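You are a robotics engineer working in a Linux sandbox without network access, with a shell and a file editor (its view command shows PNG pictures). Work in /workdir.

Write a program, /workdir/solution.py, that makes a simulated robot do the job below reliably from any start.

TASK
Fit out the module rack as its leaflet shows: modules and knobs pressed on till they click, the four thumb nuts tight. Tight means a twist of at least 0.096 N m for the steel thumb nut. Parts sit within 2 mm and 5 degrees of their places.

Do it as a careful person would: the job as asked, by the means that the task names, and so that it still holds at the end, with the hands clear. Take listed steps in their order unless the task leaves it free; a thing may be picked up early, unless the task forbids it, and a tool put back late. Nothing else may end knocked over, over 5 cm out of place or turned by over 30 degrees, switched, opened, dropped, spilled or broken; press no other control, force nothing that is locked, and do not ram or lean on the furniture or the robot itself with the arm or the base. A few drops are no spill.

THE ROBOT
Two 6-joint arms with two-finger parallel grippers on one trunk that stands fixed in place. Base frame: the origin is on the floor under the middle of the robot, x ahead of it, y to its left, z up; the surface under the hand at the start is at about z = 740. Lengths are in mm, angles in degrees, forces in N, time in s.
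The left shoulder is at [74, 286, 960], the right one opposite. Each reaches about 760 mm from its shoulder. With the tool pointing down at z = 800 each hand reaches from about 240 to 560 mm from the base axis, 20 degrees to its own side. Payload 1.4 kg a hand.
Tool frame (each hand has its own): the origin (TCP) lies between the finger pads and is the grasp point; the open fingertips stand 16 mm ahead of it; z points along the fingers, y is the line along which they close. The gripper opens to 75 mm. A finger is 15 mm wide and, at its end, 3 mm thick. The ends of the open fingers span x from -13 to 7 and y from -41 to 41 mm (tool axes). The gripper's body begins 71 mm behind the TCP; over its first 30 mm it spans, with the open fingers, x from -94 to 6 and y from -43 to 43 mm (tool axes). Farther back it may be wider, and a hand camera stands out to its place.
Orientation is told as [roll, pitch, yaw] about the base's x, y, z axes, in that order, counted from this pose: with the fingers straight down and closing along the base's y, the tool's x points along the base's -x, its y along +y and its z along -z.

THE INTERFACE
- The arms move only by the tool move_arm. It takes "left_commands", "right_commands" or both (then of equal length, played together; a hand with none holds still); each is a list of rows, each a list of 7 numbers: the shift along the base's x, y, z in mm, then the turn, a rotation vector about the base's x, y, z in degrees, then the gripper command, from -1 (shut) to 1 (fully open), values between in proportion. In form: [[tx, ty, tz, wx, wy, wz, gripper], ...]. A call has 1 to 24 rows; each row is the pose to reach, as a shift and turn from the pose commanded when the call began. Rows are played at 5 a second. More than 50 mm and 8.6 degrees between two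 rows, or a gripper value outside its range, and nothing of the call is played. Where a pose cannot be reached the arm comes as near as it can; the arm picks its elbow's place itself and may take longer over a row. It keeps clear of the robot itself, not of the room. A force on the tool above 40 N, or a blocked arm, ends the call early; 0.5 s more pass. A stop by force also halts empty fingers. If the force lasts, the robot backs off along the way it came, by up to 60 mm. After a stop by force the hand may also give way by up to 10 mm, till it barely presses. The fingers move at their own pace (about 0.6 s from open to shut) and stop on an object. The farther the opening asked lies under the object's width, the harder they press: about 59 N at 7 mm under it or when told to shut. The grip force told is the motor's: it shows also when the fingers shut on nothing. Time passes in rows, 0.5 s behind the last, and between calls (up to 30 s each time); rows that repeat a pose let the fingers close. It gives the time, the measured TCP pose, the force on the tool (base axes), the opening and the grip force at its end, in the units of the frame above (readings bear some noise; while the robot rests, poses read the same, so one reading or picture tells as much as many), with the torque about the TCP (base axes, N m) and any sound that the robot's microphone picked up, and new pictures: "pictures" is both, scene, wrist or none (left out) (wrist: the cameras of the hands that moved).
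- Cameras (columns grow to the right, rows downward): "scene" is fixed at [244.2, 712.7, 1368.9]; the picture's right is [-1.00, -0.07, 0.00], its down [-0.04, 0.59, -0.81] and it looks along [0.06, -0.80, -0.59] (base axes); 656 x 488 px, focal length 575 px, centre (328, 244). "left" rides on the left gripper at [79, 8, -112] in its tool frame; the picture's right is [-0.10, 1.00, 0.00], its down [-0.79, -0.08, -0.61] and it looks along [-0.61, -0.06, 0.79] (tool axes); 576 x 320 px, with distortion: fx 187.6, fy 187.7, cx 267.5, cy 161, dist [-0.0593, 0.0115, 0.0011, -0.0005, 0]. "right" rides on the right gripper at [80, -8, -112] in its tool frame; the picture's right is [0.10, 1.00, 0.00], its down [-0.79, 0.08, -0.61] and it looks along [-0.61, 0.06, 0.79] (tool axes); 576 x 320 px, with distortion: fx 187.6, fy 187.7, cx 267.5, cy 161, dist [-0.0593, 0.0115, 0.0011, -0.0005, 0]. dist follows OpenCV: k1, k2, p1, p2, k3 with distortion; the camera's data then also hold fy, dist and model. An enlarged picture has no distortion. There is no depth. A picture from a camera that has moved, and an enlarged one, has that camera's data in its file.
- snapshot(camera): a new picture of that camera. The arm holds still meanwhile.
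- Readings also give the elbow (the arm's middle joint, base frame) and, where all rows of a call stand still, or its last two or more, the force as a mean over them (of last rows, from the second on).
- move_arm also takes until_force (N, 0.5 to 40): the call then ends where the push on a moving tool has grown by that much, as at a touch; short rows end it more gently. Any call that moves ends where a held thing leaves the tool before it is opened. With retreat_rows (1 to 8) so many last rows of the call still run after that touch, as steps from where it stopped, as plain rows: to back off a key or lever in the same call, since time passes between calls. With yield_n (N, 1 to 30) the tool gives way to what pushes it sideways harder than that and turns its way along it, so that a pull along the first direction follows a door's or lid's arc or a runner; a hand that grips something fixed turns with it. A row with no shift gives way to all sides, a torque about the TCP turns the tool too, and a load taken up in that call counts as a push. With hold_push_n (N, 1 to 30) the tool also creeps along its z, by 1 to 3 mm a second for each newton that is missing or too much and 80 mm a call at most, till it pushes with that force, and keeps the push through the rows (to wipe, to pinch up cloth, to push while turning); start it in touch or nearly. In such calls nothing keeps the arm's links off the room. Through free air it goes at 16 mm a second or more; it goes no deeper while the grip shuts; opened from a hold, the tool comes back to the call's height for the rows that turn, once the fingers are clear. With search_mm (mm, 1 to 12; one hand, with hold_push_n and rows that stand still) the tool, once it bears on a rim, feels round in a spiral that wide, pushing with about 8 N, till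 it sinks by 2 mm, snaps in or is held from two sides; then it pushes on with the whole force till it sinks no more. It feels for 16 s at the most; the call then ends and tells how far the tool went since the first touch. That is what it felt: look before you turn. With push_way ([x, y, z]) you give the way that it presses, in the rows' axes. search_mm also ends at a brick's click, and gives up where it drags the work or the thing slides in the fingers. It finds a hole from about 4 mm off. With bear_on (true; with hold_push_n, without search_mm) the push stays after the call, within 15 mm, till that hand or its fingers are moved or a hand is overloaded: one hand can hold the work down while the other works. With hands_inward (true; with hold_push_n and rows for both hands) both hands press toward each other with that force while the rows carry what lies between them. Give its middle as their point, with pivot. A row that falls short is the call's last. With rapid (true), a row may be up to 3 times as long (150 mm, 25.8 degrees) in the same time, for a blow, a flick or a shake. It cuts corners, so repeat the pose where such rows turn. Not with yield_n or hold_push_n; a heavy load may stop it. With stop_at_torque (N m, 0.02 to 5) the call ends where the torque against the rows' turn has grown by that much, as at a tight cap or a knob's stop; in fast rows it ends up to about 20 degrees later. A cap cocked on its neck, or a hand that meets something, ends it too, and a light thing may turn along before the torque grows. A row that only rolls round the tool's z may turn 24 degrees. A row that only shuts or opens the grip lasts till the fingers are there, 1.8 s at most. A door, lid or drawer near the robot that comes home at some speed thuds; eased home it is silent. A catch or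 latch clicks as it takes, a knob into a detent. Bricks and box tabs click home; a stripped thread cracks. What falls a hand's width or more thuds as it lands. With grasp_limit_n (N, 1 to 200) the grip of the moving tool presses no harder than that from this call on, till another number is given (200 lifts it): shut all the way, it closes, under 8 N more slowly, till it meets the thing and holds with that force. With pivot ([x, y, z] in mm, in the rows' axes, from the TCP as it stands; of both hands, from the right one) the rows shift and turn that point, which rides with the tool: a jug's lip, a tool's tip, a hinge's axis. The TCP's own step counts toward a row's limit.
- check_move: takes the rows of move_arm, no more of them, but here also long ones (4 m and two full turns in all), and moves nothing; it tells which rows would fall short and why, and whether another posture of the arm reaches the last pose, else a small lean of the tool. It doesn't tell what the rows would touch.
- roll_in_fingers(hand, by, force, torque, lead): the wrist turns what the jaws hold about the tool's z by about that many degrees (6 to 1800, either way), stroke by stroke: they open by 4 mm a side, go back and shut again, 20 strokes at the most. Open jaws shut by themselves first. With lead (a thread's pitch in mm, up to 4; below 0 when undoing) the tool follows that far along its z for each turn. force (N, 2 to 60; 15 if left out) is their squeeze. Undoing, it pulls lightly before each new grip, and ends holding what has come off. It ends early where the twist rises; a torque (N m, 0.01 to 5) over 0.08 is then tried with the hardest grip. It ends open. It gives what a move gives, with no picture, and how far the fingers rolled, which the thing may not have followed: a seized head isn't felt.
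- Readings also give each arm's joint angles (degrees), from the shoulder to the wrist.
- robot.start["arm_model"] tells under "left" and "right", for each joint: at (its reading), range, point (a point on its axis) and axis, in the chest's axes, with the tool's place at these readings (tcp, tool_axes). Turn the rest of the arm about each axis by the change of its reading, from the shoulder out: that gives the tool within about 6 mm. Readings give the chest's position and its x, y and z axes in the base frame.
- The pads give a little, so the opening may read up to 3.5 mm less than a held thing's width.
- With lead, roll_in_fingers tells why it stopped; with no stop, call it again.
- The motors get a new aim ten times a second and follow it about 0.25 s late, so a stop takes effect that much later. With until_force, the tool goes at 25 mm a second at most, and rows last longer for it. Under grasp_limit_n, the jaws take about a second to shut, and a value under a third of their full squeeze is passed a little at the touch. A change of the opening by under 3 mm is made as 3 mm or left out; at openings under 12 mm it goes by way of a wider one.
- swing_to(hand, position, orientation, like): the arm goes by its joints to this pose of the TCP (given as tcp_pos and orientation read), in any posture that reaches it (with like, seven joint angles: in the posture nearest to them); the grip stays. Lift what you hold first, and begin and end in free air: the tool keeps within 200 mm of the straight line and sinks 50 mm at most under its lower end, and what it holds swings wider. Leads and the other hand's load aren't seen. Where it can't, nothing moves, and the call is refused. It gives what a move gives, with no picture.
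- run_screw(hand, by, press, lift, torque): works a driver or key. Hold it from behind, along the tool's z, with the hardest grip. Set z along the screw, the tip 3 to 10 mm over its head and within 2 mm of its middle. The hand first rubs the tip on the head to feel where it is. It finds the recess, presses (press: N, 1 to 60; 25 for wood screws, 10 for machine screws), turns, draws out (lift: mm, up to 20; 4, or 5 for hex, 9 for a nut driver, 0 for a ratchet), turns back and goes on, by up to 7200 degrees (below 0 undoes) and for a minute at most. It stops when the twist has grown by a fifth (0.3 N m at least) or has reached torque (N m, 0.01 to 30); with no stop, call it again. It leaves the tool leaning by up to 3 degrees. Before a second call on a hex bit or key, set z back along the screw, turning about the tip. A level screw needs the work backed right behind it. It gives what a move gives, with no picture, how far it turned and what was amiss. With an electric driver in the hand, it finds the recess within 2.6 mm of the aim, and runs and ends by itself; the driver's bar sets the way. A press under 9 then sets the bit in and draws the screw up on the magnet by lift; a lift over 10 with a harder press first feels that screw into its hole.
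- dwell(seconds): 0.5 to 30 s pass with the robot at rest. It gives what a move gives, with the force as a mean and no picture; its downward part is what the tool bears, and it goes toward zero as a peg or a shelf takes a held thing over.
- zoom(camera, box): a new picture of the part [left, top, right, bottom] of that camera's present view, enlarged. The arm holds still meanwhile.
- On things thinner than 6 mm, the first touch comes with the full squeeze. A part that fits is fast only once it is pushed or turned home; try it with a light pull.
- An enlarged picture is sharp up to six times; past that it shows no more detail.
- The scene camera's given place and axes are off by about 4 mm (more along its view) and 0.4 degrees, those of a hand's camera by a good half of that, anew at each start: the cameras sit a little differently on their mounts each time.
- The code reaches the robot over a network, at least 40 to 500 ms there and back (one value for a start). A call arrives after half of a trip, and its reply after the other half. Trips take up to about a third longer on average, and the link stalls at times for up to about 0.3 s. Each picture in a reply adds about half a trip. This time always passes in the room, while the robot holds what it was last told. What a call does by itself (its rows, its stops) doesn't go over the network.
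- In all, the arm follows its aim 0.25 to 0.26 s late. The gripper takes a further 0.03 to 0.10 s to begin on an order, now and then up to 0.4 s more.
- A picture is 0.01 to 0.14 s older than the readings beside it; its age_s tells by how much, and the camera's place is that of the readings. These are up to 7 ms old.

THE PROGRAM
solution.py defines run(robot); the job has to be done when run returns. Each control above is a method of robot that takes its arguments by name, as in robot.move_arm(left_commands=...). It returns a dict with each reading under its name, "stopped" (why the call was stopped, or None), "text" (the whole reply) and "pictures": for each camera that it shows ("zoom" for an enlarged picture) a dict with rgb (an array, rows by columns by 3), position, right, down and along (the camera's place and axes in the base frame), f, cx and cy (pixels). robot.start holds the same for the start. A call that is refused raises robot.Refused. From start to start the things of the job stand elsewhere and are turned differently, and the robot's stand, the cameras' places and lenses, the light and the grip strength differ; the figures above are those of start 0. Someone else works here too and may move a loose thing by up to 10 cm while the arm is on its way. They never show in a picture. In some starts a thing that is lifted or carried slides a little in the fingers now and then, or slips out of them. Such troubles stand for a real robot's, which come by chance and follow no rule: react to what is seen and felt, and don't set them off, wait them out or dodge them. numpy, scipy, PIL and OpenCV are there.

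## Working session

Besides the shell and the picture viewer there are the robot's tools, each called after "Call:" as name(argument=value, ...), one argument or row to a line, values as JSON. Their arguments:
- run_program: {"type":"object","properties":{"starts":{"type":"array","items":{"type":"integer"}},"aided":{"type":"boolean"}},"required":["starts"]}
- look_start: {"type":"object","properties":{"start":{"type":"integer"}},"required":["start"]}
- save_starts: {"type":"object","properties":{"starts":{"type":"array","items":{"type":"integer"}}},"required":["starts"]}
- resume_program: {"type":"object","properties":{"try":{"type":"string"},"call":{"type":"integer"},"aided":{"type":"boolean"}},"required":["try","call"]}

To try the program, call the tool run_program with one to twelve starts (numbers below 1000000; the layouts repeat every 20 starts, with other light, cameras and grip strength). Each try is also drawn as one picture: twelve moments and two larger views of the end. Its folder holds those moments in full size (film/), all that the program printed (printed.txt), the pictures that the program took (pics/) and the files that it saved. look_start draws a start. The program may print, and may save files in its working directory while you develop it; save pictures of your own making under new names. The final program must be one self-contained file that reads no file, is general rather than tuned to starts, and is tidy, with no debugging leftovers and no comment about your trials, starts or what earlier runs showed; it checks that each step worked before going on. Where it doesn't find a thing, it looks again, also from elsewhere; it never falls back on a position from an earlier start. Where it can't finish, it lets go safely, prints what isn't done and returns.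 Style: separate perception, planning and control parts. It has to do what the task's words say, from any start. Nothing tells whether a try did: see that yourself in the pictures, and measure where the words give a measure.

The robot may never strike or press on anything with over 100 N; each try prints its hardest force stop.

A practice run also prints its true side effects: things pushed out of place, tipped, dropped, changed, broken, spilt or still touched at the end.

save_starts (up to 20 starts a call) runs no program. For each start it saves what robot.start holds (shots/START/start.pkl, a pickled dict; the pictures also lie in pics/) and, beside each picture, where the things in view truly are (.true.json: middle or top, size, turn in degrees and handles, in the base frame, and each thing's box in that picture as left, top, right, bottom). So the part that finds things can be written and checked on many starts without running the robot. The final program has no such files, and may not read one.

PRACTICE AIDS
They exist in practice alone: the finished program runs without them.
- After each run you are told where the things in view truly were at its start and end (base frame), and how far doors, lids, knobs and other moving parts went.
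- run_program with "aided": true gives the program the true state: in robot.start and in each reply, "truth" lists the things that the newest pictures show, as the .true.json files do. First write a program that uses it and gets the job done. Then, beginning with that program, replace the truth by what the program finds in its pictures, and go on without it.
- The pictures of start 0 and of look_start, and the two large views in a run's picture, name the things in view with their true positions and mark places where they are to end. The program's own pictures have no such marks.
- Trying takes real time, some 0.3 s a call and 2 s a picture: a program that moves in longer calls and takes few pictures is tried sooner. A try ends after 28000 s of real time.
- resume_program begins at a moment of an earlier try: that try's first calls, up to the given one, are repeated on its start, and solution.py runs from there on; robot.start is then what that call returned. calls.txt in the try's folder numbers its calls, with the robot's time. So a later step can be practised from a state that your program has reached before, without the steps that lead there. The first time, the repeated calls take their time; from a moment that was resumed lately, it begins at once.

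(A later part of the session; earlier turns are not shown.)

```bash
cd /workdir && cat src/p2_view.py src/p3_world.py
```

```text
# ======================================================================================================
# Perception: pictures and edges
# ======================================================================================================

# Hue and its spread in degrees, and the least saturation, of the coloured materials in white light.
HUES = {"red": (1, 9, 0.40), "blue": (216, 20, 0.30), "yellow": (48, 6.5, 0.50), "green": (122, 24, 0.25),
        "brown": (16, 14, 0.20), "wood": (33, 8, 0.25)}
PIXEL_MIDDLE = 0.5


def material_odds(rgb):
    """How well each white-balanced colour suits each material, from 0 to 1; the materials are the last axis."""
    flat = np.ascontiguousarray(rgb, np.float32).reshape(1, -1, 3)
    hue, saturation, value = cv2.cvtColor(np.maximum(flat, 0), cv2.COLOR_RGB2HSV)[0].T
    chroma = saturation * value
    vividness = chroma / np.minimum(value + 6, 140)             # glare adds white to a colour
    gloom = np.clip(0.9 - value / 45, 0, 0.5)                   # in deep shade any colour is possible
    odds = np.ones((len(hue), len(MATERIALS)), np.float32)
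    for name, (middle, spread, least) in HUES.items():
        off = (hue - middle + 180) % 360 - 180
        odds[:, MATERIAL[name]] = np.maximum(np.exp(-0.5 * off ** 2 / (spread ** 2 + (120 / (chroma + 2)) ** 2))
                                             * np.clip(0.5 + (vividness - least) / 0.3, 0, 1), gloom)
    plain = np.clip(0.5 + (0.27 - chroma / (value + 20)) / 0.25, 0, 1)
    odds[:, MATERIAL["grey"]] = plain
    odds[:, MATERIAL["dark"]] = np.maximum(plain, np.clip(1.5 - value / 40, 0, 1)) * np.clip(2 - value / 90, 0.2, 1)
    return odds.reshape(rgb.shape[:-1] + (len(MATERIALS),))


def white_of(rgb):
    """The colour cast of a picture that shows much of the grey board: its commonest near-neutral colour."""
    colours = cv2.blur(np.asarray(rgb, np.float32), (5, 5))[::4, ::4].reshape(-1, 3)
    colours = colours[(colours.min(1) > 45) & (colours.max(1) < 235)]
    colours /= colours.mean(1, keepdims=True)
    white = np.array([1.04, 1.0, 0.96])
    for width in np.geomspace(0.07, 0.025, 12):
        weight = np.exp(-0.5 * ((colours - white) ** 2).sum(1) / width ** 2)
        white = (weight @ colours + white) / (weight.sum() + 1)
    return white


def camera_pose(data):
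    U, _, V = np.linalg.svd(np.array([data["right"], data["down"], data["along"]], float).T)
    return pose(data["position"], U @ V)


def edge_contrast(step, brightness):
    contrast = step / (6 + 0.12 * brightness)
    return contrast ** 2 / (1 + contrast ** 2)


class Picture:
    """A picture free of distortion and colour cast, and the pose T of its camera (x right, y down, z along)."""

    def __init__(self, data, white):
        self.f, self.centre = float(data["f"]), np.array([data["cx"], data["cy"]], float) - PIXEL_MIDDLE
        image = np.asarray(data["rgb"])
        if data.get("dist") is not None:
            K = np.array([[self.f, 0, self.centre[0]], [0, self.f, self.centre[1]], [0, 0, 1]])
            lens = K.copy()
            lens[1, 1] = data.get("fy", self.f)
            image = cv2.undistort(image, lens, np.asarray(data["dist"], float), None, K)
        self.image = (image / white).astype(np.float32)
        self.T = camera_pose(data)
        self.hand = None                # the gripper's shape and pose when the picture was taken

    @property
    def size(self):
        return np.array(self.image.shape[1::-1])

    @property
    def eye(self):
        return self.T[:3, 3]

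    def around(self, point, radius, grain=0.0):
        """The part that shows a ball round a point, shrunk till a pixel spans grain mm; None if it is out of view."""
        pixel, depth = self.project(point)
        if depth < 40:
            return None
        half = 12 + 1.3 * radius * self.f / depth
        low, high = np.maximum(pixel - half, 0).astype(int), np.minimum(pixel + half, self.size).astype(int)
        scale = min(1.0, depth / (self.f * grain + 1e-9))
        if (scale * (high - low)).min() < 14:
            return None
        part = copy.copy(self)
        part.image = cv2.resize(self.image[low[1]:high[1], low[0]:high[0]], None, fx=scale, fy=scale,
                                interpolation=cv2.INTER_AREA)
        part.f, part.centre = self.f * scale, (self.centre - low + PIXEL_MIDDLE) * scale - PIXEL_MIDDLE
        return part

    def project(self, points):
        """Pixels and depths of points."""
        local = (points - self.eye) @ self.T[:3, :3]
        return self.centre + self.f * local[..., :2] / np.maximum(local[..., 2:], 1e-3), local[..., 2]

    def rays(self, pixels):
        pixels = np.asarray(pixels, float)
        flat = (pixels - self.centre) / self.f
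        return unit(np.concatenate([flat, np.ones(pixels.shape[:-1] + (1,))], -1) @ self.T[:3, :3].T)

    def on_level(self, pixels, z):
        rays = self.rays(pixels)
        return self.eye + rays * ((z - self.eye[2]) / np.minimum(rays[..., 2:], -1e-3))

    def holds(self, pixels, margin=0.0):
        return ((pixels >= margin) & (pixels <= self.size - 1 - margin)).all(-1)

    def at(self, pixels, image=None):
        pixels = np.asarray(pixels, np.float32)
        return cv2.remap(self.image if image is None else image, pixels[..., 0], pixels[..., 1], cv2.INTER_LINEAR,
                         borderMode=cv2.BORDER_REPLICATE)


def cast(origin, rays, solids):
    """Traces unit rays through (shape, pose) pairs: distance, pair's number, solid's number and material."""
    distance = np.full(len(rays), np.inf)
    owner, part, material = np.full(len(rays), -1), np.full(len(rays), -1), np.zeros(len(rays), int)
    for k, (shape, T) in enumerate(solids):
        to_middle = carry(T, shape.middle) - origin
        gap = to_middle @ to_middle - shape.radius ** 2
        near = np.flatnonzero(rays @ to_middle > np.sqrt(gap)) if gap > 0 else np.arange(len(rays))
        if len(near):
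            t, solid = shape.hits((origin - T[:3, 3]) @ T[:3, :3], rays[near] @ T[:3, :3])
            closer = t < distance[near]
            near, solid = near[closer], solid[closer]
            distance[near], owner[near], part[near], material[near] = t[closer], k, solid, shape.materials[solid]
    return distance, owner, part, material


class Edges:
    """Points on those edges of some solids that a picture should show, and where it does show them."""

    CHOICES = 3

    def __init__(self, picture, solids, wanted, pitch=9.0):
        self.picture = picture
        eye, found = picture.eye, []
        for k in wanted:
            shape, T = solids[k]
            span = max(np.linalg.norm(carry(T, shape.middle) - eye), 0.8 * shape.radius)
            spacing = np.clip(pitch * span / picture.f, shape.radius / 40, shape.radius / 5)
            points, tangents, steps = shape.edge_points(carry(inverse(T), eye), spacing)
            found.append((carry(T, points), tangents @ T[:3, :3].T, points + steps, np.full(len(points), k)))
        points, tangents, local, owner = (np.concatenate(column) for column in zip(*found))
        pixels, depth = picture.project(points)
        along = picture.project(points + 0.1 * tangents)[0] - pixels
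        keep = picture.holds(pixels, 6) & (depth > 30) & (np.linalg.norm(along, axis=1) * depth > 0.02 * picture.f)
        points, local, owner, pixels, along = points[keep], local[keep], owner[keep], pixels[keep], unit(along[keep])
        normal = np.c_[-along[:, 1], along[:, 0]]
        probes = pixels + np.array([0, -2, 2, -5, 5])[:, None, None] * normal
        distance, hit, part, material = (a.reshape(5, -1) for a in
                                         cast(eye, picture.rays(probes.reshape(-1, 2)), solids))
        range_ = np.linalg.norm(points - eye, axis=1)
        shown = (distance[0] > range_ - 0.4) & ~((distance[3:] < range_ - 12) & (hit[3:] != owner)).any(0)
        outline = np.abs(np.minimum(distance[1], 5e3) - np.minimum(distance[2], 5e3)) > 4 + 12 * range_ / picture.f
        crease = (material[1] == material[2]) & ~outline & (hit[1] == hit[2])
        shown &= ~(crease & (part[1] != part[2]))
        self.local, self.owner, self.normal, self.range = local[shown], owner[shown], normal[shown], range_[shown]
        self.round = np.array([not shape.corners for shape, _ in solids])[self.owner]
        self.trust = np.where(material[1] == material[2], np.where(crease, 0.3, 0.6), 1.0)[shown]
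        self.before, self.after = material[1][shown], material[2][shown]
        self.darker_first = 1.0 * (self.before == MATERIAL["dark"]) - (self.after == MATERIAL["dark"])
        self.pixels = picture.project(self.points([T for _, T in solids]))[0]
        self.offset = self.strength = np.zeros((len(self.pixels), self.CHOICES))

    def points(self, poses):
        T = np.asarray(poses)[self.owner]
        return np.einsum("nij,nj->ni", T[:, :3, :3], self.local) + T[:, :3, 3]

    def search(self, reach):
        """Finds the best steps in colour along each normal, judged by the materials that belong on both sides."""
        if len(self.pixels) == 0:
            return self
        widest = int(np.ceil(np.max(reach)))
        across = np.arange(-widest - 4, widest + 5)
        line = self.pixels[:, None] + across[None, :, None] * self.normal[:, None]
        tangent = np.c_[self.normal[:, 1], -self.normal[:, 0]][:, None]
        profile = sum(self.picture.at(line + k * tangent) for k in (-1.5, -0.5, 0.5, 1.5)) / 4
        width, rows = profile.shape[1] - 6, np.arange(len(line))
        one, two, three = (profile[:, 3 + k:3 + k + width] - profile[:, 3 - k:3 - k + width] for k in (1, 2, 3))
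        step = np.linalg.norm(0.55 * one + 0.35 * two + 0.1 * three, axis=2)
        near, far = (profile[:, :width] + profile[:, 1:width + 1]) / 2, (profile[:, 5:-1] + profile[:, 6:]) / 2
        suits = ((0.1 + 0.9 * material_odds(near)[rows, :, self.before])
                 * (0.1 + 0.9 * material_odds(far)[rows, :, self.after]))
        suits *= np.where((far - near).sum(2) * self.darker_first[:, None] < 0, 0.3, 1.0)
        score = (suits * edge_contrast(step, (near + far).mean(2)))[:, 1:-1]
        left, middle, right = step[:, :-2], step[:, 1:-1], step[:, 2:]
        score *= ((middle > left) & (middle >= right) & self.picture.holds(line[:, 4:-4], 2)
                  & (np.abs(across[4:-4]) <= np.reshape(reach, (-1, 1))))
        exact = across[4:-4] + 0.5 * (left - right) / np.minimum(left - 2 * middle + right, -1e-6)
        best = np.argsort(-score, axis=1)[:, :self.CHOICES]
        self.strength = np.take_along_axis(score, best, 1)
        self.offset = np.where(self.strength > 0, np.take_along_axis(exact, best, 1), 0.0)
        return self

    def compare(self, poses, sigma):
        """For each point: its miss of its likeliest edge in pixels, the weight of that match, and the rate at
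        which a twist of its solid moves it across the edge."""
        picture, points = self.picture, self.points(poses)
        pixels, depth = picture.project(points)
        slant = -((pixels - picture.centre) * self.normal).sum(1) / picture.f
        rate = (np.c_[self.normal, slant] * (picture.f / np.maximum(depth, 1))[:, None]) @ picture.T[:3, :3].T
        miss = self.offset - ((pixels - self.pixels) * self.normal).sum(1, keepdims=True)
        odds = self.strength * np.exp(-0.5 * (miss / np.reshape(sigma, (-1, 1))) ** 2)
        total = odds.sum(1)
        frames = np.asarray(poses)[self.owner, :3]
        turning, spin = np.cross(points - frames[..., 3], rate), frames[..., 2] * self.round[:, None]
        turning -= spin * (turning * spin).sum(1, keepdims=True)        # a round thing looks the same however it is spun
        return (odds * miss).sum(1) / (total + 1e-9), total / (total + 0.12), np.c_[rate, turning]

    def noise(self):
        """The error of a point in pixels. Those of one solid err together, so many count for no more than a few."""
        counts = np.bincount(self.owner, self.trust)[self.owner]
        return np.hypot(0.35, 0.12 * self.picture.f / self.range) * np.sqrt((1 + counts / 25) / self.trust)


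# ======================================================================================================
# Perception: where the hands and the things truly are
# ======================================================================================================

POOR_MATCH = 0.3        # with fewer of its edges found, a thing is not where it is thought to be


def spread(shift, turn, about=np.zeros(3)):
    """The covariance of a twist from deviations in mm and degrees, the turn being about a given point."""
    M = lever(-np.asarray(about, float))
    return M @ np.diag(np.r_[np.broadcast_to(shift, 3), np.broadcast_to(turn, 3) * DEG] ** 2) @ M.T


def both_axes(R):
    return np.kron(np.eye(2), R)


class Thing:
    """A rigid thing. Its pose is kept relative to its parent: another thing, a hand's name, or None for the room."""

    def __init__(self, kind, colour, shape):
        self.kind, self.colour, self.shape = kind, colour, shape
        self.parent, self.local = None, None
        self.slot = None                # its place in the covariance
        self.sure = False               # whether it has been looked at closely where it lies
        self.score = 0.0                # how well it matched when it was found
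        self.doubts = 0                 # in how many pictures on end it has not matched
        self.last_place = None
        self.fitted = False
        self.misses = []                # tool axes with which it could not be picked up

    @property
    def found(self):
        return self.local is not None

    @property
    def plain(self):
        """Whether it has been found beyond doubt; shadows and print may pass for a nut."""
        return self.found and (self.sure or self.kind != "nut" or self.score > 0.68)

    @property
    def loose(self):
        return self.found and self.parent is None

    @property
    def round(self):
        return self.kind in RADIUS

    def __str__(self):
        noun = {"large": "large knob", "small": "small knob", "nut": "thumb nut"}.get(self.kind, self.kind)
        return f"{self.colour} {noun}" if self.colour else noun


class ArmErrors:
    """How a hand's true pose departs from what its motors read."""

    OFFSET, STAND, FLEX, PLAY, SLACK, MOUNT = (slice(k, k + 6) for k in range(0, 36, 6))
    COUNT = 36
    PRIOR = np.r_[np.array([2, 1, 1, 3, 3, 3]) * DEG, 7, 7, 7, np.full(3, 1.5 * DEG),
                  np.array([0, 0.04, 0.06, 0.25, 0.4, 0]) * DEG, np.array([0.1, 0.05, 0.05, 0.1, 0.1, 0.1]) * DEG,
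                  np.full(3, 0.6), np.full(3, 0.15 * DEG), np.full(3, 3.0), np.full(3, 0.25 * DEG)]
    STAND_CENTRE = np.array([400.0, 0.0, 850.0])
    MASSES = np.array([1.2, 1.0, 0.5, 0.4, 0.7])

    def __init__(self, hand):
        self.hand = hand
        self.values = np.zeros(self.COUNT)
        self.values[self.FLEX] = np.array([0, 0.05, 0.1, 0.55, 0.8, 0]) * DEG
        self.values[self.PLAY] = -np.array([0.18, 0.05, 0.05, 0.05, 0.05, 0.05]) * DEG

    def weight_torques(self, q):
        points, axes, T = joint_frames(self.hand, q)
        lumps = np.vstack([(points[1:4] + points[2:5]) / 2, points[4], carry(T, [-40, 0, -90])])
        torques = np.einsum("jlc,jc->jl", np.cross(lumps - points[:, None], -EZ), axes) * self.MASSES * 9.81e-3
        return np.triu(torques, -1).sum(1)

    def bend(self, q, sense):
        return self.values[self.OFFSET] + self.values[self.FLEX] * self.weight_torques(q) + self.values[self.PLAY] * sense

    def stand(self):
        return nudged(pose(self.STAND_CENTRE), self.values[self.STAND]) @ pose(-self.STAND_CENTRE)

    def tool(self, q, sense):
        """The true pose of the tool when the motors read q and last turned in the given senses."""
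        return nudged(self.stand() @ forward(self.hand, q + self.bend(q, sense)), self.values[self.SLACK])

    def rate(self, q, sense):
        """The twist of the tool for a change in each of the values."""
        J = both_axes(self.stand()[:3, :3]) @ jacobian(self.hand, q + self.bend(q, sense))
        return np.hstack([J, lever(self.tool(q, sense)[:3, 3] - self.STAND_CENTRE), J * self.weight_torques(q),
                          J * sense, np.eye(6), np.zeros((6, 6))])

    def rough_joints(self, T):
        """The readings at which the tool has these true poses, to within a degree; for stacks of poses."""
        return joints_for(self.hand, inverse(self.stand()) @ T) - self.values[self.OFFSET]

    def joints(self, T, sense=0.0):
        """The readings at which the tool has this true pose; NaN out of reach."""
        true = joints_for(self.hand, inverse(self.stand()) @ nudged(T, -self.values[self.SLACK]))
        return true - self.bend(true - self.values[self.OFFSET], sense)


class World:
    """One Kalman filter over the errors of both arms and the poses of all things, fed by edges in pictures."""

    def __init__(self, mounts):
        self.mounts, self.rng = mounts, np.random.default_rng(0)
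        self.site = None                # the pose in which the rack stands when the work begins
        self.errors = {hand: ArmErrors(hand) for hand in HANDS}
        self.arm_slot = {hand: slice(k * ArmErrors.COUNT, (k + 1) * ArmErrors.COUNT) for k, hand in enumerate(HANDS)}
        self.joints, self.sense = {}, {hand: np.zeros(6) for hand in HANDS}
        self.rack, self.board = Thing("rack", None, rack_shape()), Thing("board", None, board_shape())
        self.modules = {colour: Thing("module", colour, module_shape(colour)) for colour in COLOURS}
        self.knobs = [Thing(size, colour, knob_shape(size, colour)) for size in SHAFT_X for colour in COLOURS]
        self.nuts = [Thing("nut", None, nut_shape()) for _ in COLOURS]
        self.parts = [*self.modules.values(), *self.nuts, *self.knobs]
        self.things = [self.rack, self.board, *self.parts]
        for k, thing in enumerate(self.things):
            thing.slot = slice(2 * ArmErrors.COUNT + 6 * k, 2 * ArmErrors.COUNT + 6 * k + 6)
        self.P = np.diag(np.r_[ArmErrors.PRIOR, ArmErrors.PRIOR, np.zeros(6 * len(self.things))] ** 2)

    def pose(self, item):
        """The true pose of a thing or of a hand's tool."""
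        if item is None:
            return np.eye(4)
        if item in HANDS:
            return self.errors[item].tool(self.joints[item], self.sense[item])
        return self.pose(item.parent) @ item.local

    def middle(self, thing):
        return carry(self.pose(thing), thing.shape.middle)

    def held(self, hand):
        return next((thing for thing in self.parts if thing.parent == hand), None)

    def camera(self, hand):
        return self.pose(hand) @ self.mount(hand)

    def mount(self, hand):
        return nudged(self.mounts[hand], self.errors[hand].values[ArmErrors.MOUNT])

    def solids(self, but=()):
        return [(thing.shape, self.pose(thing)) for thing in self.things if thing.found and thing not in but]

    def rate(self, item):
        """The twist of a thing or a tool, in the room's axes, for a change in each of the filter's values."""
        rate = np.zeros((6, len(self.P)))
        if item in HANDS:
            rate[:, self.arm_slot[item]] = self.errors[item].rate(self.joints[item], self.sense[item])
        elif item is not None:
            R = self.pose(item.parent)[:3, :3]
            rate = lever(R @ item.local[:3, 3]) @ self.rate(item.parent)
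            rate[:, item.slot] = both_axes(R)
        return rate

    def relative_rate(self, thing, base):
        return self.rate(thing) - lever((self.pose(thing) - self.pose(base))[:3, 3]) @ self.rate(base)

    def camera_rate(self, hand):
        R = self.pose(hand)[:3, :3]
        rate = lever(R @ self.mount(hand)[:3, 3]) @ self.rate(hand)
        rate[:, self.arm_slot[hand]][:, ArmErrors.MOUNT] = both_axes(R)
        return rate

    def put(self, thing, local, covariance, parent=None):
        """Starts the estimate of a thing afresh."""
        thing.parent, thing.local, thing.doubts = parent, local, 0
        self.P[thing.slot, :] = self.P[:, thing.slot] = 0
        self.P[thing.slot, thing.slot] = covariance

    def hand_over(self, thing, parent):
        """Keeps a thing's pose relative to another parent from now on."""
        T, base = self.pose(thing), self.pose(parent)
        change = np.eye(len(self.P))
        change[thing.slot] = both_axes(base[:3, :3].T) @ self.relative_rate(thing, parent)
        self.P = change @ self.P @ change.T
        thing.parent, thing.local = parent, inverse(base) @ T

    def forget(self, thing):
        thing.last_place = self.middle(thing) if thing.plain else thing.last_place
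        self.put(thing, None, 0.0)
        thing.sure, thing.fitted, thing.score = False, False, 0.0

    def loosen(self, thing, shift, turn):
        """Allows for a move of a thing, of so many mm and degrees along and about the room's axes."""
        T, axes = self.pose(thing), both_axes(self.pose(thing.parent)[:3, :3])
        self.P[thing.slot, thing.slot] += axes.T @ spread(shift, turn, T[:3, :3] @ thing.shape.middle) @ axes

    def doubt_arm(self, hand):
        self.P[self.arm_slot[hand], self.arm_slot[hand]] += np.diag((ArmErrors.PRIOR / 3) ** 2)

    def felt(self, thing, base, gap):
        """Takes in that a thing touched another when it was thought to be gap above it."""
        row = self.relative_rate(thing, base)[2]
        gain = self.P @ row / (row @ self.P @ row + 0.35 ** 2)
        self.apply(-gain * gap)
        self.P -= np.outer(gain, row @ self.P)

    def anchor(self, thing):
        """Takes a thing's pose as exact, so that the frame of all estimates stops drifting."""
        shared = self.P[:, thing.slot]
        self.P = self.P - shared @ np.linalg.solve(shared[thing.slot], shared.T)

    def floor(self, point):
        """The height of the board or the table under a point."""
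        over = np.abs(carry(inverse(self.pose(self.board)), point)[..., :2]) < BOARD_HALF
        return np.where(over.all(-1), BOARD_Z, TABLE_Z)

    def arm_moved(self, hand, q):
        """Notes a new reading. What the error model misses at one posture is forgotten on the way to the next."""
        step = q - self.joints.get(hand, q)
        self.joints[hand] = q
        play = np.maximum(-self.errors[hand].values[ArmErrors.PLAY], 0.05 * DEG)
        self.sense[hand] = np.clip(self.sense[hand] + step / play, -1, 1)
        kept = np.exp(-np.linalg.norm(step) / (40 * DEG))
        rows = np.arange(len(self.P))[self.arm_slot[hand]][ArmErrors.SLACK]
        self.errors[hand].values[ArmErrors.SLACK] *= kept
        self.P[rows, :] *= kept
        self.P[:, rows] *= kept
        self.P[rows, rows] += (1 - kept ** 2) * ArmErrors.PRIOR[ArmErrors.SLACK] ** 2

    def apply(self, step):
        for hand in HANDS:
            self.errors[hand].values = self.errors[hand].values + step[self.arm_slot[hand]]
        for thing in self.things:
            if thing.found:
                thing.local = nudged(thing.local, step[thing.slot])

    def state(self):
        return [errors.values for errors in self.errors.values()], [thing.local for thing in self.things]

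    def restore(self, state):
        for errors, values in zip(self.errors.values(), state[0]):
            errors.values = values
        for thing, local in zip(self.things, state[1]):
            thing.local = local

    def seen_at(self, hand, thing, seen, covariance):
        """Takes in that a thing was seen at this pose in the axes of a hand's camera."""
        total = np.zeros(len(self.P))
        for _ in range(4):
            T, camera = self.pose(thing), self.camera(hand)
            G = self.rate(thing) - lever(T[:3, 3] - camera[:3, 3]) @ self.camera_rate(hand)
            gain = self.P @ G.T @ np.linalg.inv(G @ self.P @ G.T + covariance)
            step = gain @ (twist_to(T, camera @ seen) + G @ total) - total
            self.apply(step)
            total += step
        self.P -= gain @ G @ self.P

    def observe(self, picture, hand, opening):
        """Refines all estimates by a picture of a hand's camera. Returns how well each thing in view matched."""
        things, before = [thing for thing in self.things if thing.found], self.state()
        gripper = hand_shape(opening)
        P, scores = self.fit_edges(picture, hand, gripper, things, things)
        sound = [thing for thing in things if scores.get(thing, 1) > POOR_MATCH]
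        if len(sound) < len(things):
            self.restore(before)
            P = self.fit_edges(picture, hand, gripper, things, sound)[0]
        self.P = (P + P.T) / 2
        picture.T, picture.hand = self.camera(hand), (gripper, self.pose(hand))
        return scores

    def fit_edges(self, picture, hand, gripper, things, trusted):
        items, shapes = things + [hand], [thing.shape for thing in things] + [gripper]
        wanted = [k for k, item in enumerate(items) if item in trusted or item == hand]
        total, identity = np.zeros(len(self.P)), np.eye(len(self.P))

        def poses():
            picture.T = self.camera(hand)
            return [self.pose(item) for item in items]

        for first in (True, False):
            now, camera_rate = poses(), self.camera_rate(hand)
            edges = Edges(picture, list(zip(shapes, now)), wanted)
            G = np.array([self.rate(item) - lever(T[:3, 3] - picture.eye) @ camera_rate for item, T in zip(items, now)])
            for k in np.flatnonzero([shape.radius < 30 for shape in shapes]):
                ray = unit(now[k][:3, 3] - picture.eye)         # the size of a small thing tells too little of its range
                G[k, :3] -= np.outer(ray, ray @ G[k, :3])
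            rows = np.einsum("ni,nij->nj", edges.compare(now, 1.0)[2], G[edges.owner])
            doubt = np.sqrt(np.maximum(((rows @ self.P) * rows).sum(1), 0))
            reach = np.clip(3 * doubt + 3, 3, 16 if first else 4)
            edges.search(reach)
            noise = edges.noise()
            for share in np.linspace(1, 0, 7 if first else 3):
                sigma = 0.9 * (reach / 2) ** share
                miss, weight, _ = edges.compare(poses(), sigma)
                weight = weight / (noise * sigma / 0.9) ** 2
                gain = np.linalg.solve(identity + self.P @ (rows.T @ (rows * weight[:, None])), identity)
                step = gain @ (self.P @ (rows.T @ (weight * miss)) - total)
                self.apply(step)
                total += step
        weight = edges.compare(poses(), 1.0)[1]
        matched, due = (np.bincount(edges.owner, w, len(items)) for w in (weight * edges.trust, edges.trust))
        return gain @ self.P, {thing: matched[k] / due[k] for k, thing in enumerate(things) if due[k] >= 8}
```

```bash
cd /workdir && cat src/p4_find.py src/p5_terrain.py
```

```text
# ======================================================================================================
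# Perception: finding and recognising things
# ======================================================================================================

class Cues:
    """Maps of how well each pixel of a picture suits an edge in each of eight directions, and each material."""

    def __init__(self, picture):
        self.picture, image = picture, picture.image
        gx, gy = (cv2.Sobel(image, cv2.CV_32F, *order, scale=0.25) for order in ((1, 0), (0, 1)))
        xx, xy, yy = (gx * gx).sum(2), (gx * gy).sum(2), (gy * gy).sum(2)
        steps = np.sqrt(np.abs(np.dstack([c * c * xx + 2 * c * s * xy + s * s * yy for c, s in
                                          ((np.cos(a), np.sin(a)) for a in np.arange(8) * np.pi / 8)])))
        along = (steps / (steps.max(2, keepdims=True) + 1e-6)) ** 4
        self.edge = cv2.GaussianBlur(along * edge_contrast(steps, image.mean(2, keepdims=True)), (0, 0), 0.7)
        self.odds = 0.1 + 0.9 * material_odds(image)

    def votes(self, shape, T, others, shifts):
        """The support for a shape at each of some shifts from a pose, and the most that it could have."""
        picture = self.picture
        edges = Edges(picture, [(shape, T), picture.hand, *others], [0], pitch=4)
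        pixels = picture.project(edges.points([T]) + shifts[:, None])[0]
        heading = np.round(np.arctan2(edges.normal[:, 1], edges.normal[:, 0]) * 8 / np.pi).astype(int) % 8
        support = picture.holds(pixels) * edges.trust
        for side, cue, channel in ((0, self.edge, heading), (-2, self.odds, edges.before), (2, self.odds, edges.after)):
            spot = np.clip(np.round(pixels + side * edges.normal).astype(int), 0, picture.size - 1)
            support = support * cue[spot[..., 1], spot[..., 0], channel]
        return support.sum(1), edges.trust.sum()


def level_shifts(span, step):
    steps = np.arange(-np.ceil(span / step), np.ceil(span / step) + 1) * step
    return np.array([(x, y, 0.0) for x in steps for y in steps])


def best_guesses(shape, poses, others, pictures, span, count):
    """Slides a shape from each of some poses over the level; returns the poses that the pictures support best."""
    grain = np.clip(shape.radius / 18, 0.9, 4.5)
    middles = np.array([carry(T, shape.middle) for T in poses])
    extent = np.linalg.norm(middles - middles.mean(0), axis=1).max() + shape.radius + 1.4 * span
    parts = [picture.around(middles.mean(0), extent, grain) for picture in pictures]
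    cues, shifts, guesses = [Cues(part) for part in parts if part], level_shifts(span, 1.3 * grain), []
    for T in poses if cues else []:
        support, due = (sum(column) for column in zip(*(cue.votes(shape, T, others, shifts) for cue in cues)))
        guesses.append((support.max() / (due + 15), shifted(T, shifts[support.argmax()])))
    return [T for _, T in sorted(guesses, key=lambda guess: -guess[0])[:count]]


class Fit:
    """A shape's pose, refined from a guess by its edges in some pictures, and how well these match."""

    CAMERA_SLOP = 0.8       # how far the pictures may disagree about a place

    def __init__(self, shape, guess, prior, others, pictures):
        self.shape, self.T = shape, guess
        stiffness = np.eye(6 + 3 * len(pictures)) / self.CAMERA_SLOP ** 2
        stiffness[:6, :6] = np.linalg.inv(prior)
        offsets, slop = np.zeros((len(pictures), 3)), np.clip(shape.radius / 7, 2.5, 10)
        for reach_mm in (slop, slop / 2.5):
            middle, views = carry(self.T, shape.middle), []
            for k, picture in enumerate(pictures):
                part = picture.around(middle, shape.radius + reach_mm, max(0.25, reach_mm / 8))
                if part:
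                    reach = max(3, reach_mm * part.f / np.linalg.norm(middle - part.eye))
                    edges = Edges(part, [(shape, shifted(self.T, offsets[k])), part.hand, *others], [0], pitch=6)
                    views += [(k, edges.search(reach), reach, edges.noise())] if len(edges.pixels) else []
            for share in np.linspace(1, 0, 5):
                H, pull = stiffness, stiffness @ np.r_[twist_to(self.T, guess), -offsets.ravel()]
                for k, edges, reach, noise in views:
                    sigma = 0.9 * (reach / 2) ** share
                    miss, weight, rate = edges.compare([shifted(self.T, offsets[k])], sigma)
                    weight = weight / (noise * sigma / 0.9) ** 2
                    rate = np.hstack([rate, np.kron(np.arange(len(pictures)) == k, rate[:, :3])])
                    H, pull = H + rate.T @ (rate * weight[:, None]), pull + rate.T @ (weight * miss)
                step = np.linalg.solve(H, pull)
                self.T, offsets = nudged(self.T, step[:6]), offsets + step[6:].reshape(-1, 3)
        self.covariance = np.linalg.inv(H)[:6, :6]
        matched = sum(edges.compare([shifted(self.T, offsets[k])], 0.9)[1] @ edges.trust for k, edges, _, _ in views)
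        self.score = matched / (8 + sum(edges.trust.sum() for _, edges, _, _ in views))


def find_rack(world, picture, near=None):
    """The best fit of the rack, near a pose or anywhere, in a picture whose camera may be several degrees off."""
    shape = Shape().add(world.rack.shape, np.zeros(3))
    for module in world.modules.values():
        if module.parent is world.rack:
            shape.add(module.shape, module.local[:3, 3])
    shape.done()
    if near is None:
        poses = [pose((x, y, BOARD_Z), rots(2, yaw * DEG)) for x in range(360, 700, 90) for y in range(-225, 230, 90)
                 for yaw in range(-18, 19, 6)]
    else:
        poses = [near @ pose(shift, rots(2, yaw * DEG)) for shift in level_shifts(40, 40)[::2] for yaw in (-5, 0, 5)]
    fits = [Fit(shape, T, spread(20, 5), [], [picture])
            for T in best_guesses(shape, poses, [], [picture], 45 if near is None else 25, 6)]
    return max(fits, key=lambda fit: fit.score, default=None)


def find_held(world, thing, picture):
    """The best fit of a thing that may have slid down or swung between the fingers."""
    tool, T, others = world.pose(thing.parent), world.pose(thing), world.solids([thing])
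    pads = carry(tool, GRIP_POINT)
    poses = [pose(pads - slide * EZ, rot(swing * DEG * tool[:3, 1])) @ shifted(T, -pads)
             for slide in (0, 2, 4, 6, 9, 12) for swing in (0, -5, 5, -12, 12, -22, 22)]
    fits = [Fit(thing.shape, guess, spread((1, 1, 2), 2, guess[:3, :3] @ thing.shape.middle), others, [picture])
            for guess in best_guesses(thing.shape, poses, others, [picture], 1, 6)]
    return max(fits, key=lambda fit: fit.score - 0.2 * np.linalg.norm(twist_to(T, fit.T)[3:]), default=None)


LYING_MODULE = 88 * DEG
SEARCH_AREA = np.array([[-262.0, -355.0], [160.0, 358.0]])        # where parts can lie, in the frame of the site


def resting(shape, R, middle, floor):
    """The pose of a shape that is turned by R and rests on a level, with its middle over a point."""
    return pose((*(middle - R @ shape.middle)[:2], floor - (shape.skin @ R[2]).min()), R)


def likely_poses(world, thing, place):
    """The poses in which a thing may rest at a place, by kind of rest, each kind with its spread."""
    floors = np.unique(world.floor(place + level_shifts(17, 17)))

    def poses(turns, yaws):
        return [resting(thing.shape, rots(2, yaw) @ R, place, floor) for floor in levels for R in turns
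                for yaw in np.linspace(0, 2 * np.pi, yaws, endpoint=False)]

    if thing.kind == "module":
        levels = [BOARD_Z]
        return [(poses([np.eye(3)], 36), spread((8, 8, 0.3), (0.3, 0.3, 8))),
                (poses(rots(0, [LYING_MODULE, -LYING_MODULE]), 36), spread((8, 8, 1.5), (2, 2, 8), 30 * EZ))]
    levels, flat = floors, spread((3, 3, 0.3), (0.5, 0.5, 15))
    kinds = [(poses([np.eye(3)], 1), flat), (poses([rots(0, np.pi)], 1), flat), (poses([rots(0, np.pi / 2)], 16), flat)]
    if len(floors) > 1:
        levels = [TABLE_Z]
        kinds.append((poses(rots(0, np.array([35, 145]) * DEG), 4), spread((3, 3, 1.5), 8)))
    return kinds


def best_views(pictures, place, others, count):
    """The pictures that show a place best, from directions as different as there are."""
    rated = []
    for picture in pictures:
        pixel, depth = picture.project(place)
        ray = place - picture.eye
        hidden = cast(picture.eye, unit(ray + level_shifts(5, 5)), [picture.hand, (STAND, np.eye(4)), *others])[0] < np.linalg.norm(ray) - 25
        if depth > 0 and picture.holds(pixel, 10) and hidden.mean() < 0.5:
            rated.append([min(picture.f / depth, 2.5) * (1 - hidden.mean()), picture, ray])
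    chosen = []
    while rated and len(chosen) < count:
        _, picture, ray = rated.pop(int(np.argmax([entry[0] for entry in rated])))
        chosen.append(picture)
        for entry in rated:
            entry[0] *= min(1.0, 0.4 + angle_between(ray, entry[2]))
    return chosen


def same_rest(thing, A, B):
    """Whether two poses of a thing are about the same; a round thing may be spun about its axis."""
    turn = np.linalg.norm(twist_to(A, B)[3:]) if thing.kind == "module" else angle_between(A[:3, 2], B[:3, 2])
    return turn < 25 * DEG and np.linalg.norm(carry(A, thing.shape.middle) - carry(B, thing.shape.middle)) < 12


def supported(world, shape, T):
    """Whether a thing in this pose rests on the level that lies under its middle."""
    return np.abs(world.floor(carry(T, shape.middle) + level_shifts(5, 5)) - carry(T, shape.skin)[:, 2].min()).min() < 5


class Verdict:
    """Which of some things lies at a place, and how: the best fit, and its lead over any other answer."""

    def __init__(self, world, things, place, pictures, span):
        others, fits = world.solids(but=things), []
        self.views = best_views(pictures, place, others, 3)
        for thing in things if self.views else []:
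            for poses, prior in likely_poses(world, thing, place):
                guesses = best_guesses(thing.shape, poses, others, self.views, span, min(4, len(poses)))
                fits += [(Fit(thing.shape, T, prior, others, self.views), thing) for T in guesses]
        fits = sorted((entry for entry in fits if supported(world, entry[0].shape, entry[0].T)), key=lambda entry: -entry[0].score)
        self.score = self.lead = 0.0
        if fits:
            self.fit, self.thing = fits[0]
            rivals = [fit.score for fit, thing in fits if thing is not self.thing or not same_rest(thing, fit.T, self.fit.T)]
            self.score = self.fit.score
            self.lead = self.score - max(rivals, default=0.0)
        self.merit = self.score + min(self.lead, 0.15)


def unexplained(world, picture):
    """For each pixel: the point that it shows a little over the floor, and whether no known thing is in the way."""
    step = 3
    pixels = np.stack(np.meshgrid(*(np.arange(1, n + 2, step) for n in picture.size)), -1)
    solids = [(world.board.shape, world.pose(world.board)), picture.hand, (STAND, np.eye(4)), *world.solids([world.board])]
    _, owner, _, material = cast(picture.eye, picture.rays(pixels.reshape(-1, 2)), solids)
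    taken = ((owner > 0) | ((owner == 0) & (material == MATERIAL["any"]))).reshape(pixels.shape[:2]).astype(np.uint8)
    taken = cv2.dilate(np.kron(taken, np.ones((step, step), np.uint8)), np.ones((5, 5), np.uint8))
    width, height = picture.size
    points = picture.on_level(np.stack(np.meshgrid(np.arange(width), np.arange(height)), -1), BOARD_Z + 5)
    on_site = carry(inverse(world.site), points)[..., :2]
    return points, (taken[:height, :width] == 0) & ((on_site > SEARCH_AREA[0]) & (on_site < SEARCH_AREA[1])).all(-1)


def pixel_areas(points):
    return np.linalg.norm(np.cross(np.gradient(points, axis=0), np.gradient(points, axis=1)), axis=2)


def module_spot(world, picture, colour):
    """The middle of the largest patch of a colour, if that is too large for a knob."""
    points, free = unexplained(world, picture)
    patch = free & (material_odds(cv2.blur(picture.image, (3, 3)))[..., MATERIAL[colour]] > 0.6)
    count, labels = cv2.connectedComponents(patch.astype(np.uint8))
    areas = np.bincount(labels.ravel(), (pixel_areas(points) * patch).ravel(), count)
    if areas.max() < 1500:
        return None
    return picture.on_level(np.argwhere(labels == areas.argmax()).mean(0)[::-1], BOARD_Z + 30)


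def outline_strengths(image, free, grain):
    """How strong the edges round each pixel are in their weakest direction, and in their strongest."""
    gx, gy = (cv2.Sobel(np.log(image + 12), cv2.CV_32F, *order, scale=0.125) * free[..., None] for order in ((1, 0), (0, 1)))
    steepness = np.sqrt((gx * gx + gy * gy).sum(2)) + 1e-6
    weight = np.clip(steepness - 0.02, 0, 0.08) / steepness ** 2 * 1000 / grain
    xx, xy, yy = (cv2.GaussianBlur(((a * b).sum(2) * weight).astype(np.float32), (0, 0), 8 / grain)
                  for a, b in ((gx, gx), (gx, gy), (gy, gy)))
    half_gap = np.hypot((xx - yy) / 2, xy)
    return (xx + yy) / 2 - half_gap, (xx + yy) / 2 + half_gap


def small_spots(world, picture):
    """Small patches that stand out from the floor round them: strength, place, and the colours that they have."""
    points, free = unexplained(world, picture)
    if not free.any():
        return []
    areas = pixel_areas(points)
    grain = np.sqrt(np.median(areas[free]))
    image = cv2.GaussianBlur(picture.image, (0, 0), 0.8)
    floor = cv2.medianBlur(np.clip(image, 0, 255).astype(np.uint8), 2 * int(np.clip(22 / grain, 8, 45)) + 1)
    odd = np.minimum(np.abs(np.log((image + 10) / (floor + 10.0))).max(2), 0.5) * free
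    odd = cv2.GaussianBlur(odd.astype(np.float32), (0, 0), 4.5 / grain)
    peaks = (odd >= cv2.dilate(odd, np.ones((2 * int(9 / grain) + 1,) * 2, np.uint8))) & (odd > 0.09) & free
    (weakest, strongest), odds, spots = outline_strengths(image, free, grain), material_odds(image), []
    ring = 21 * rots(2, np.arange(0, 360, 15) * DEG)[:, :, 0]
    for peak in map(tuple, np.argwhere(peaks & (weakest > 7))):
        around = np.abs(points - points[peak]).max(2) < 14
        near, surround = free & around, np.sort(picture.at(picture.project(points[peak] + ring)[0][None], odd)[0])[-4]
        colours = [colour for colour in COLOURS if areas[near] @ (odds[near, MATERIAL[colour]] > 0.55) > 12]
        strength = weakest[peak] ** 2 / strongest[peak] * (odd[peak] - 0.7 * surround) * (near.sum() / around.sum()) ** 4
        if strength > (0.15 if colours else 0.5):
            spots.append((strength, picture.on_level(peak[::-1], world.floor(points[peak]) + 7), colours))
    return spots


# ======================================================================================================
# Planning: free room, ways and viewpoints
# ======================================================================================================

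STAND_FRONT, STAND_TOP = 160.0, 858.0


def stand_shape():
    """The robot's platform and the feet of its arms, in the base frame."""
    shape = Shape().box((0, STAND_FRONT), (-436, 436), (TABLE_Z, STAND_TOP), "dark")
    for hand in HANDS:
        shape.cylinder(*arm_base(hand)[:2], 62, (TABLE_Z, 1020), "dark")
    return shape.done()


def bench_shape():
    """Room left to the other things on the bench, in the frame of the site: leaflets, shirts, walls and boxes."""
    shape = Shape().block((150, 450, -700, 300, -10), (310, 450, -700, 300, 270), "any")
    shape.box((-245, 160), (-700, -355), (-10, 32), "any").box((-240, -100), (357, 700), (-10, 42), "any")
    shape.box((-600, 450), (-850, -650), (-10, 900), "any").box((350, 600), (-700, 800), (-10, 900), "any")
    return shape.box((-100, 70), (372, 700), (-10, 57), "any").box((70, 450), (355, 700), (-10, 68), "any").done(200)


STAND, BENCH = stand_shape(), bench_shape()
FINGER_POINTS = np.vstack([finger_blocks(Shape(), 0, [1], slice(3, 6)).done().surface(4.0),
                           finger_blocks(Shape(), 0, [1], slice(0, 4)).done().surface(7.0)])
BODY_POINTS = np.vstack([Shape().box((-98, 10), (-47, 47), (-95, -67), "dark").done().surface(12.0),
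                         Shape().cylinder(-44, 0, 34, (-200, -100), "dark").done().surface(25.0),
                         Shape().box((-10, 70), (-10, 14), (-130, -112), "dark").done().surface(12.0)])
CAMERA_POINTS = Shape().box((-14, 14), (-14, 14), (-25, 3), "dark").done().surface(9.0)


def hand_points(mount, opening):
    """Points on the outside of a hand, in its tool frame; the body and the camera are given some reserve."""
    finger = FINGER_POINTS + opening / 2 * EY
    return np.vstack([finger, finger * [1, -1, 1], BODY_POINTS, carry(mount, CAMERA_POINTS)])


class Terrain:
    """A map of heights. What lies above it can be reached from straight overhead."""

    CELL, CORNER, CELLS = 2.0, np.array([0.0, -700.0]), np.array([500, 700])
    MARGINS = (1.0, 2.5, 4.5, 7.0, 10.0)
    reliefs = {}            # for each shape: the pose at which it was last mapped, the cells, and its heights there

    def __init__(self, solids):
        self.height = np.full(self.CELLS, TABLE_Z, np.float32)
        for shape, T in solids:
            cells, heights = self.relief(shape, T)
            self.height[cells] = np.maximum(self.height[cells], heights)
        self.grown = []
        for margin in self.MARGINS:
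            offsets = np.arange(-5, 6) * self.CELL
            disc = np.hypot(offsets, offsets[:, None]) <= margin + self.CELL / 2
            self.grown.append(cv2.dilate(self.height, disc.astype(np.uint8)))

    def relief(self, shape, T):
        outline, known = carry(T, shape.skin), self.reliefs.get(shape)
        if known is None or np.abs(carry(known[0], shape.skin) - outline).max() > 0.2 + shape.radius / 250:
            low, high = self.cells(outline.min(0) - self.CELL), self.cells(outline.max(0) + self.CELL)
            cells, sky = np.s_[low[0]:high[0] + 1, low[1]:high[1] + 1], carry(T, shape.middle) + 1e6 * EZ
            ground = self.CORNER + (np.mgrid[cells].reshape(2, -1).T + 0.5) * self.CELL
            rays = unit(np.c_[ground, np.full(len(ground), BOARD_Z)] - sky)
            heights = [sky[2] + some[:, 2] * shape.hits(carry(inverse(T), sky), some @ T[:3, :3])[0]
                       for some in np.array_split(rays, 1 + len(rays) // 5000)]
            known = self.reliefs[shape] = T, cells, np.concatenate(heights).reshape(self.height[cells].shape)
        return known[1:]

    def cells(self, points):
        index = np.clip(((points[..., :2] - self.CORNER) / self.CELL).astype(int), 0, self.CELLS - 1)
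        return index[..., 0], index[..., 1]

    def at(self, points):
        return self.height[self.cells(points)]

    def room(self, poses, points):
        """For each pose of a body given by points: the widest margin that it keeps sideways, 0 if it collides."""
        room = np.zeros(len(poses))
        for first in range(0, len(poses), 400):
            placed = carry_all(poses[first:first + 400], points)
            (i, j), z = self.cells(placed), placed[..., 2]
            body, point = np.nonzero(self.grown[-1][i, j] >= z)
            i, j, z, kept = i[body, point], j[body, point], z[body, point], room[first:first + 400]
            kept[:] = self.MARGINS[-1]
            for narrower, grown in reversed(list(zip((0, *self.MARGINS), self.grown))):
                kept[body[grown[i, j] >= z]] = narrower
        return room

    def overlap(self, poses, points):
        """A cost for each pose of a body that grows with how much of it comes near anything, or runs into it."""
        placed = carry_all(poses, points)
        cells, z = self.cells(placed), placed[..., 2]
        return sum(weight * np.sqrt((grown[cells] >= z).mean(1)) for weight, grown in zip((100, 20, 8, 3), self.grown))

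    def lift_needed(self, poses, points):
        """How far each pose lies too low for travel, which passes over any loose thing, known or not."""
        placed = carry_all(poses, points)
        return (np.maximum(self.grown[-1][self.cells(placed)], BOARD_Z + 70) + 15 - placed[..., 2]).max(1)

    def sight(self, eyes, targets):
        """How well each target is seen from its eye, from 0 to 1: near, steep and unhidden is best."""
        rays = eyes - targets
        range_, slant = np.linalg.norm(rays, axis=1), rays / np.maximum(rays[:, 2:], 1.0)
        worth = np.clip(rays[:, 2] / range_ / 0.6, 0, 1) ** 2 / (1 + (range_ / 330) ** 4)
        worth *= targets[:, 0] + (STAND_TOP - targets[:, 2]) * slant[:, 0] > STAND_FRONT + 20
        for rise in (14, 24, 36, 48, 58, 68, 85, 97):
            points = targets + rise * slant
            worth *= self.at(points) < points[:, 2]
        return worth

    def shown(self, picture, targets):
        """How well a picture shows each target."""
        pixels, depth = picture.project(targets)
        beside_hand = cast(picture.eye, unit(targets - picture.eye), [picture.hand])[1] < 0
        return self.sight(picture.eye, targets) * (picture.holds(pixels, 10) & (depth > 0) & beside_hand)


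def terrain_of(world, but=(), extra=()):
    held = [thing for thing in world.things if thing.parent in HANDS]
    solids = [(STAND, np.eye(4)), *world.solids([*but, *held]), *extra]
    return Terrain(solids + ([(BENCH, world.site)] if world.rack.found else []))


HIGH_POSTURE = np.array([0, 0, 76]) * DEG
PARKED = np.array([42, -25, 15, 84, 0, 0]) * DEG


def joint_steps(hand, waypoints, pace=1.0):
    """Cuts a way through joint space into steps that each fit in one row."""
    path = []
    for a, b in zip(waypoints, waypoints[1:]):
        twists = np.array([jacobian(hand, a + share * (b - a)) @ (b - a) for share in (0, 0.5, 1)])
        count = max(np.linalg.norm(twists[:, :3], axis=1).max() / 32,
                    np.linalg.norm(twists[:, 3:], axis=1).max() / (6 * DEG))
        path += list(np.linspace(a, b, int(np.ceil(count / pace)) + 1)[1:])
    return path


def plan_way(errors, terrain, start, goal, points):
    """Readings that lead from start to goal, raising the hand on the way as far as it has to."""
    ways = []
    for share in (0, 0.15, 0.3, 0.5, 0.75, 1):
        a, b = start.copy(), goal.copy()
        for q in (a, b):
            q[1:4] += share * (HIGH_POSTURE - q[1:4])
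        path = joint_steps(errors.hand, [start, a, b, goal])
        knots = np.array([start, *path])
        samples = np.vstack([knots, (knots[1:] + knots[:-1]) / 2])
        tools = np.array([errors.tool(q, 0.0) for q in samples])
        low, ends = terrain.lift_needed(tools, points), [0, len(path)]
        away = np.linalg.norm(tools[:, None, :2, 3] - tools[ends, :2, 3], axis=2)
        ways.append((np.maximum(low - np.maximum(low[ends] + 2 - 0.4 * away, 0).max(1), 0).sum(), path))
        if ways[-1][0] == 0:
            break
    return min(ways, key=lambda way: way[0])[1]


LOOKING_WIDTH = 24.0                                           # the opening at which the fingers hide least
SURVEY_WINDOW = np.array([[-0.74, -0.84], [0.74, -0.03]])      # what a survey picture covers, in tangents of angles
CLOSE_WINDOW = np.array([[-0.9, -0.7], [0.9, -0.15]])          # where a thing may lie for a close look
WIDE_WINDOW = np.array([[-1.1, -0.78], [1.1, 0.15]])           # where the rack may lie in a whole picture


class Viewpoints:
    """A random choice of poses that a hand can take, with its camera in a box."""

    def __init__(self, world, terrain, hand, low, high, count):
        uniform, mount = world.rng.uniform, world.mount(hand)
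        eyes = uniform(low, high, (count, 3))
        heading = np.arctan2(*(eyes - arm_base(hand))[:, 1::-1].T)
        axes = tool_axes(heading + uniform(-105, 105, count) * DEG, uniform(-35, 35, count) * DEG)
        poses = poses_of(eyes - axes @ mount[:3, 3], axes)
        joints = world.errors[hand].rough_joints(poses)
        poses = poses[(joint_room(joints) > 3 * DEG) & (joints[:, 0] * SIDE[hand] > -76 * DEG)]
        self.poses = poses[terrain.lift_needed(poses, hand_points(mount, 40)[::7]) < -5]
        self.joints = world.errors[hand].rough_joints(self.poses)
        self.nearness = np.exp(-np.abs(self.joints - world.joints[hand]).max(1) / 8)
        self.hand, self.terrain, self.cameras = hand, terrain, self.poses @ mount
        self.eyes = self.cameras[:, :3, 3]

    def worth(self, targets, window):
        """How well each pose (rows) shows each target (columns) within a window of its picture."""
        local = (targets - self.eyes[:, None]) @ self.cameras[:, :3, :3]
        flat = local[..., :2] / np.maximum(local[..., 2:], 1.0)
        i, j = np.nonzero(((flat > window[0]) & (flat < window[1])).all(-1))
        worth = np.zeros(flat.shape[:2])
        worth[i, j] = self.terrain.sight(self.eyes[i], targets[j])
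        return worth
```

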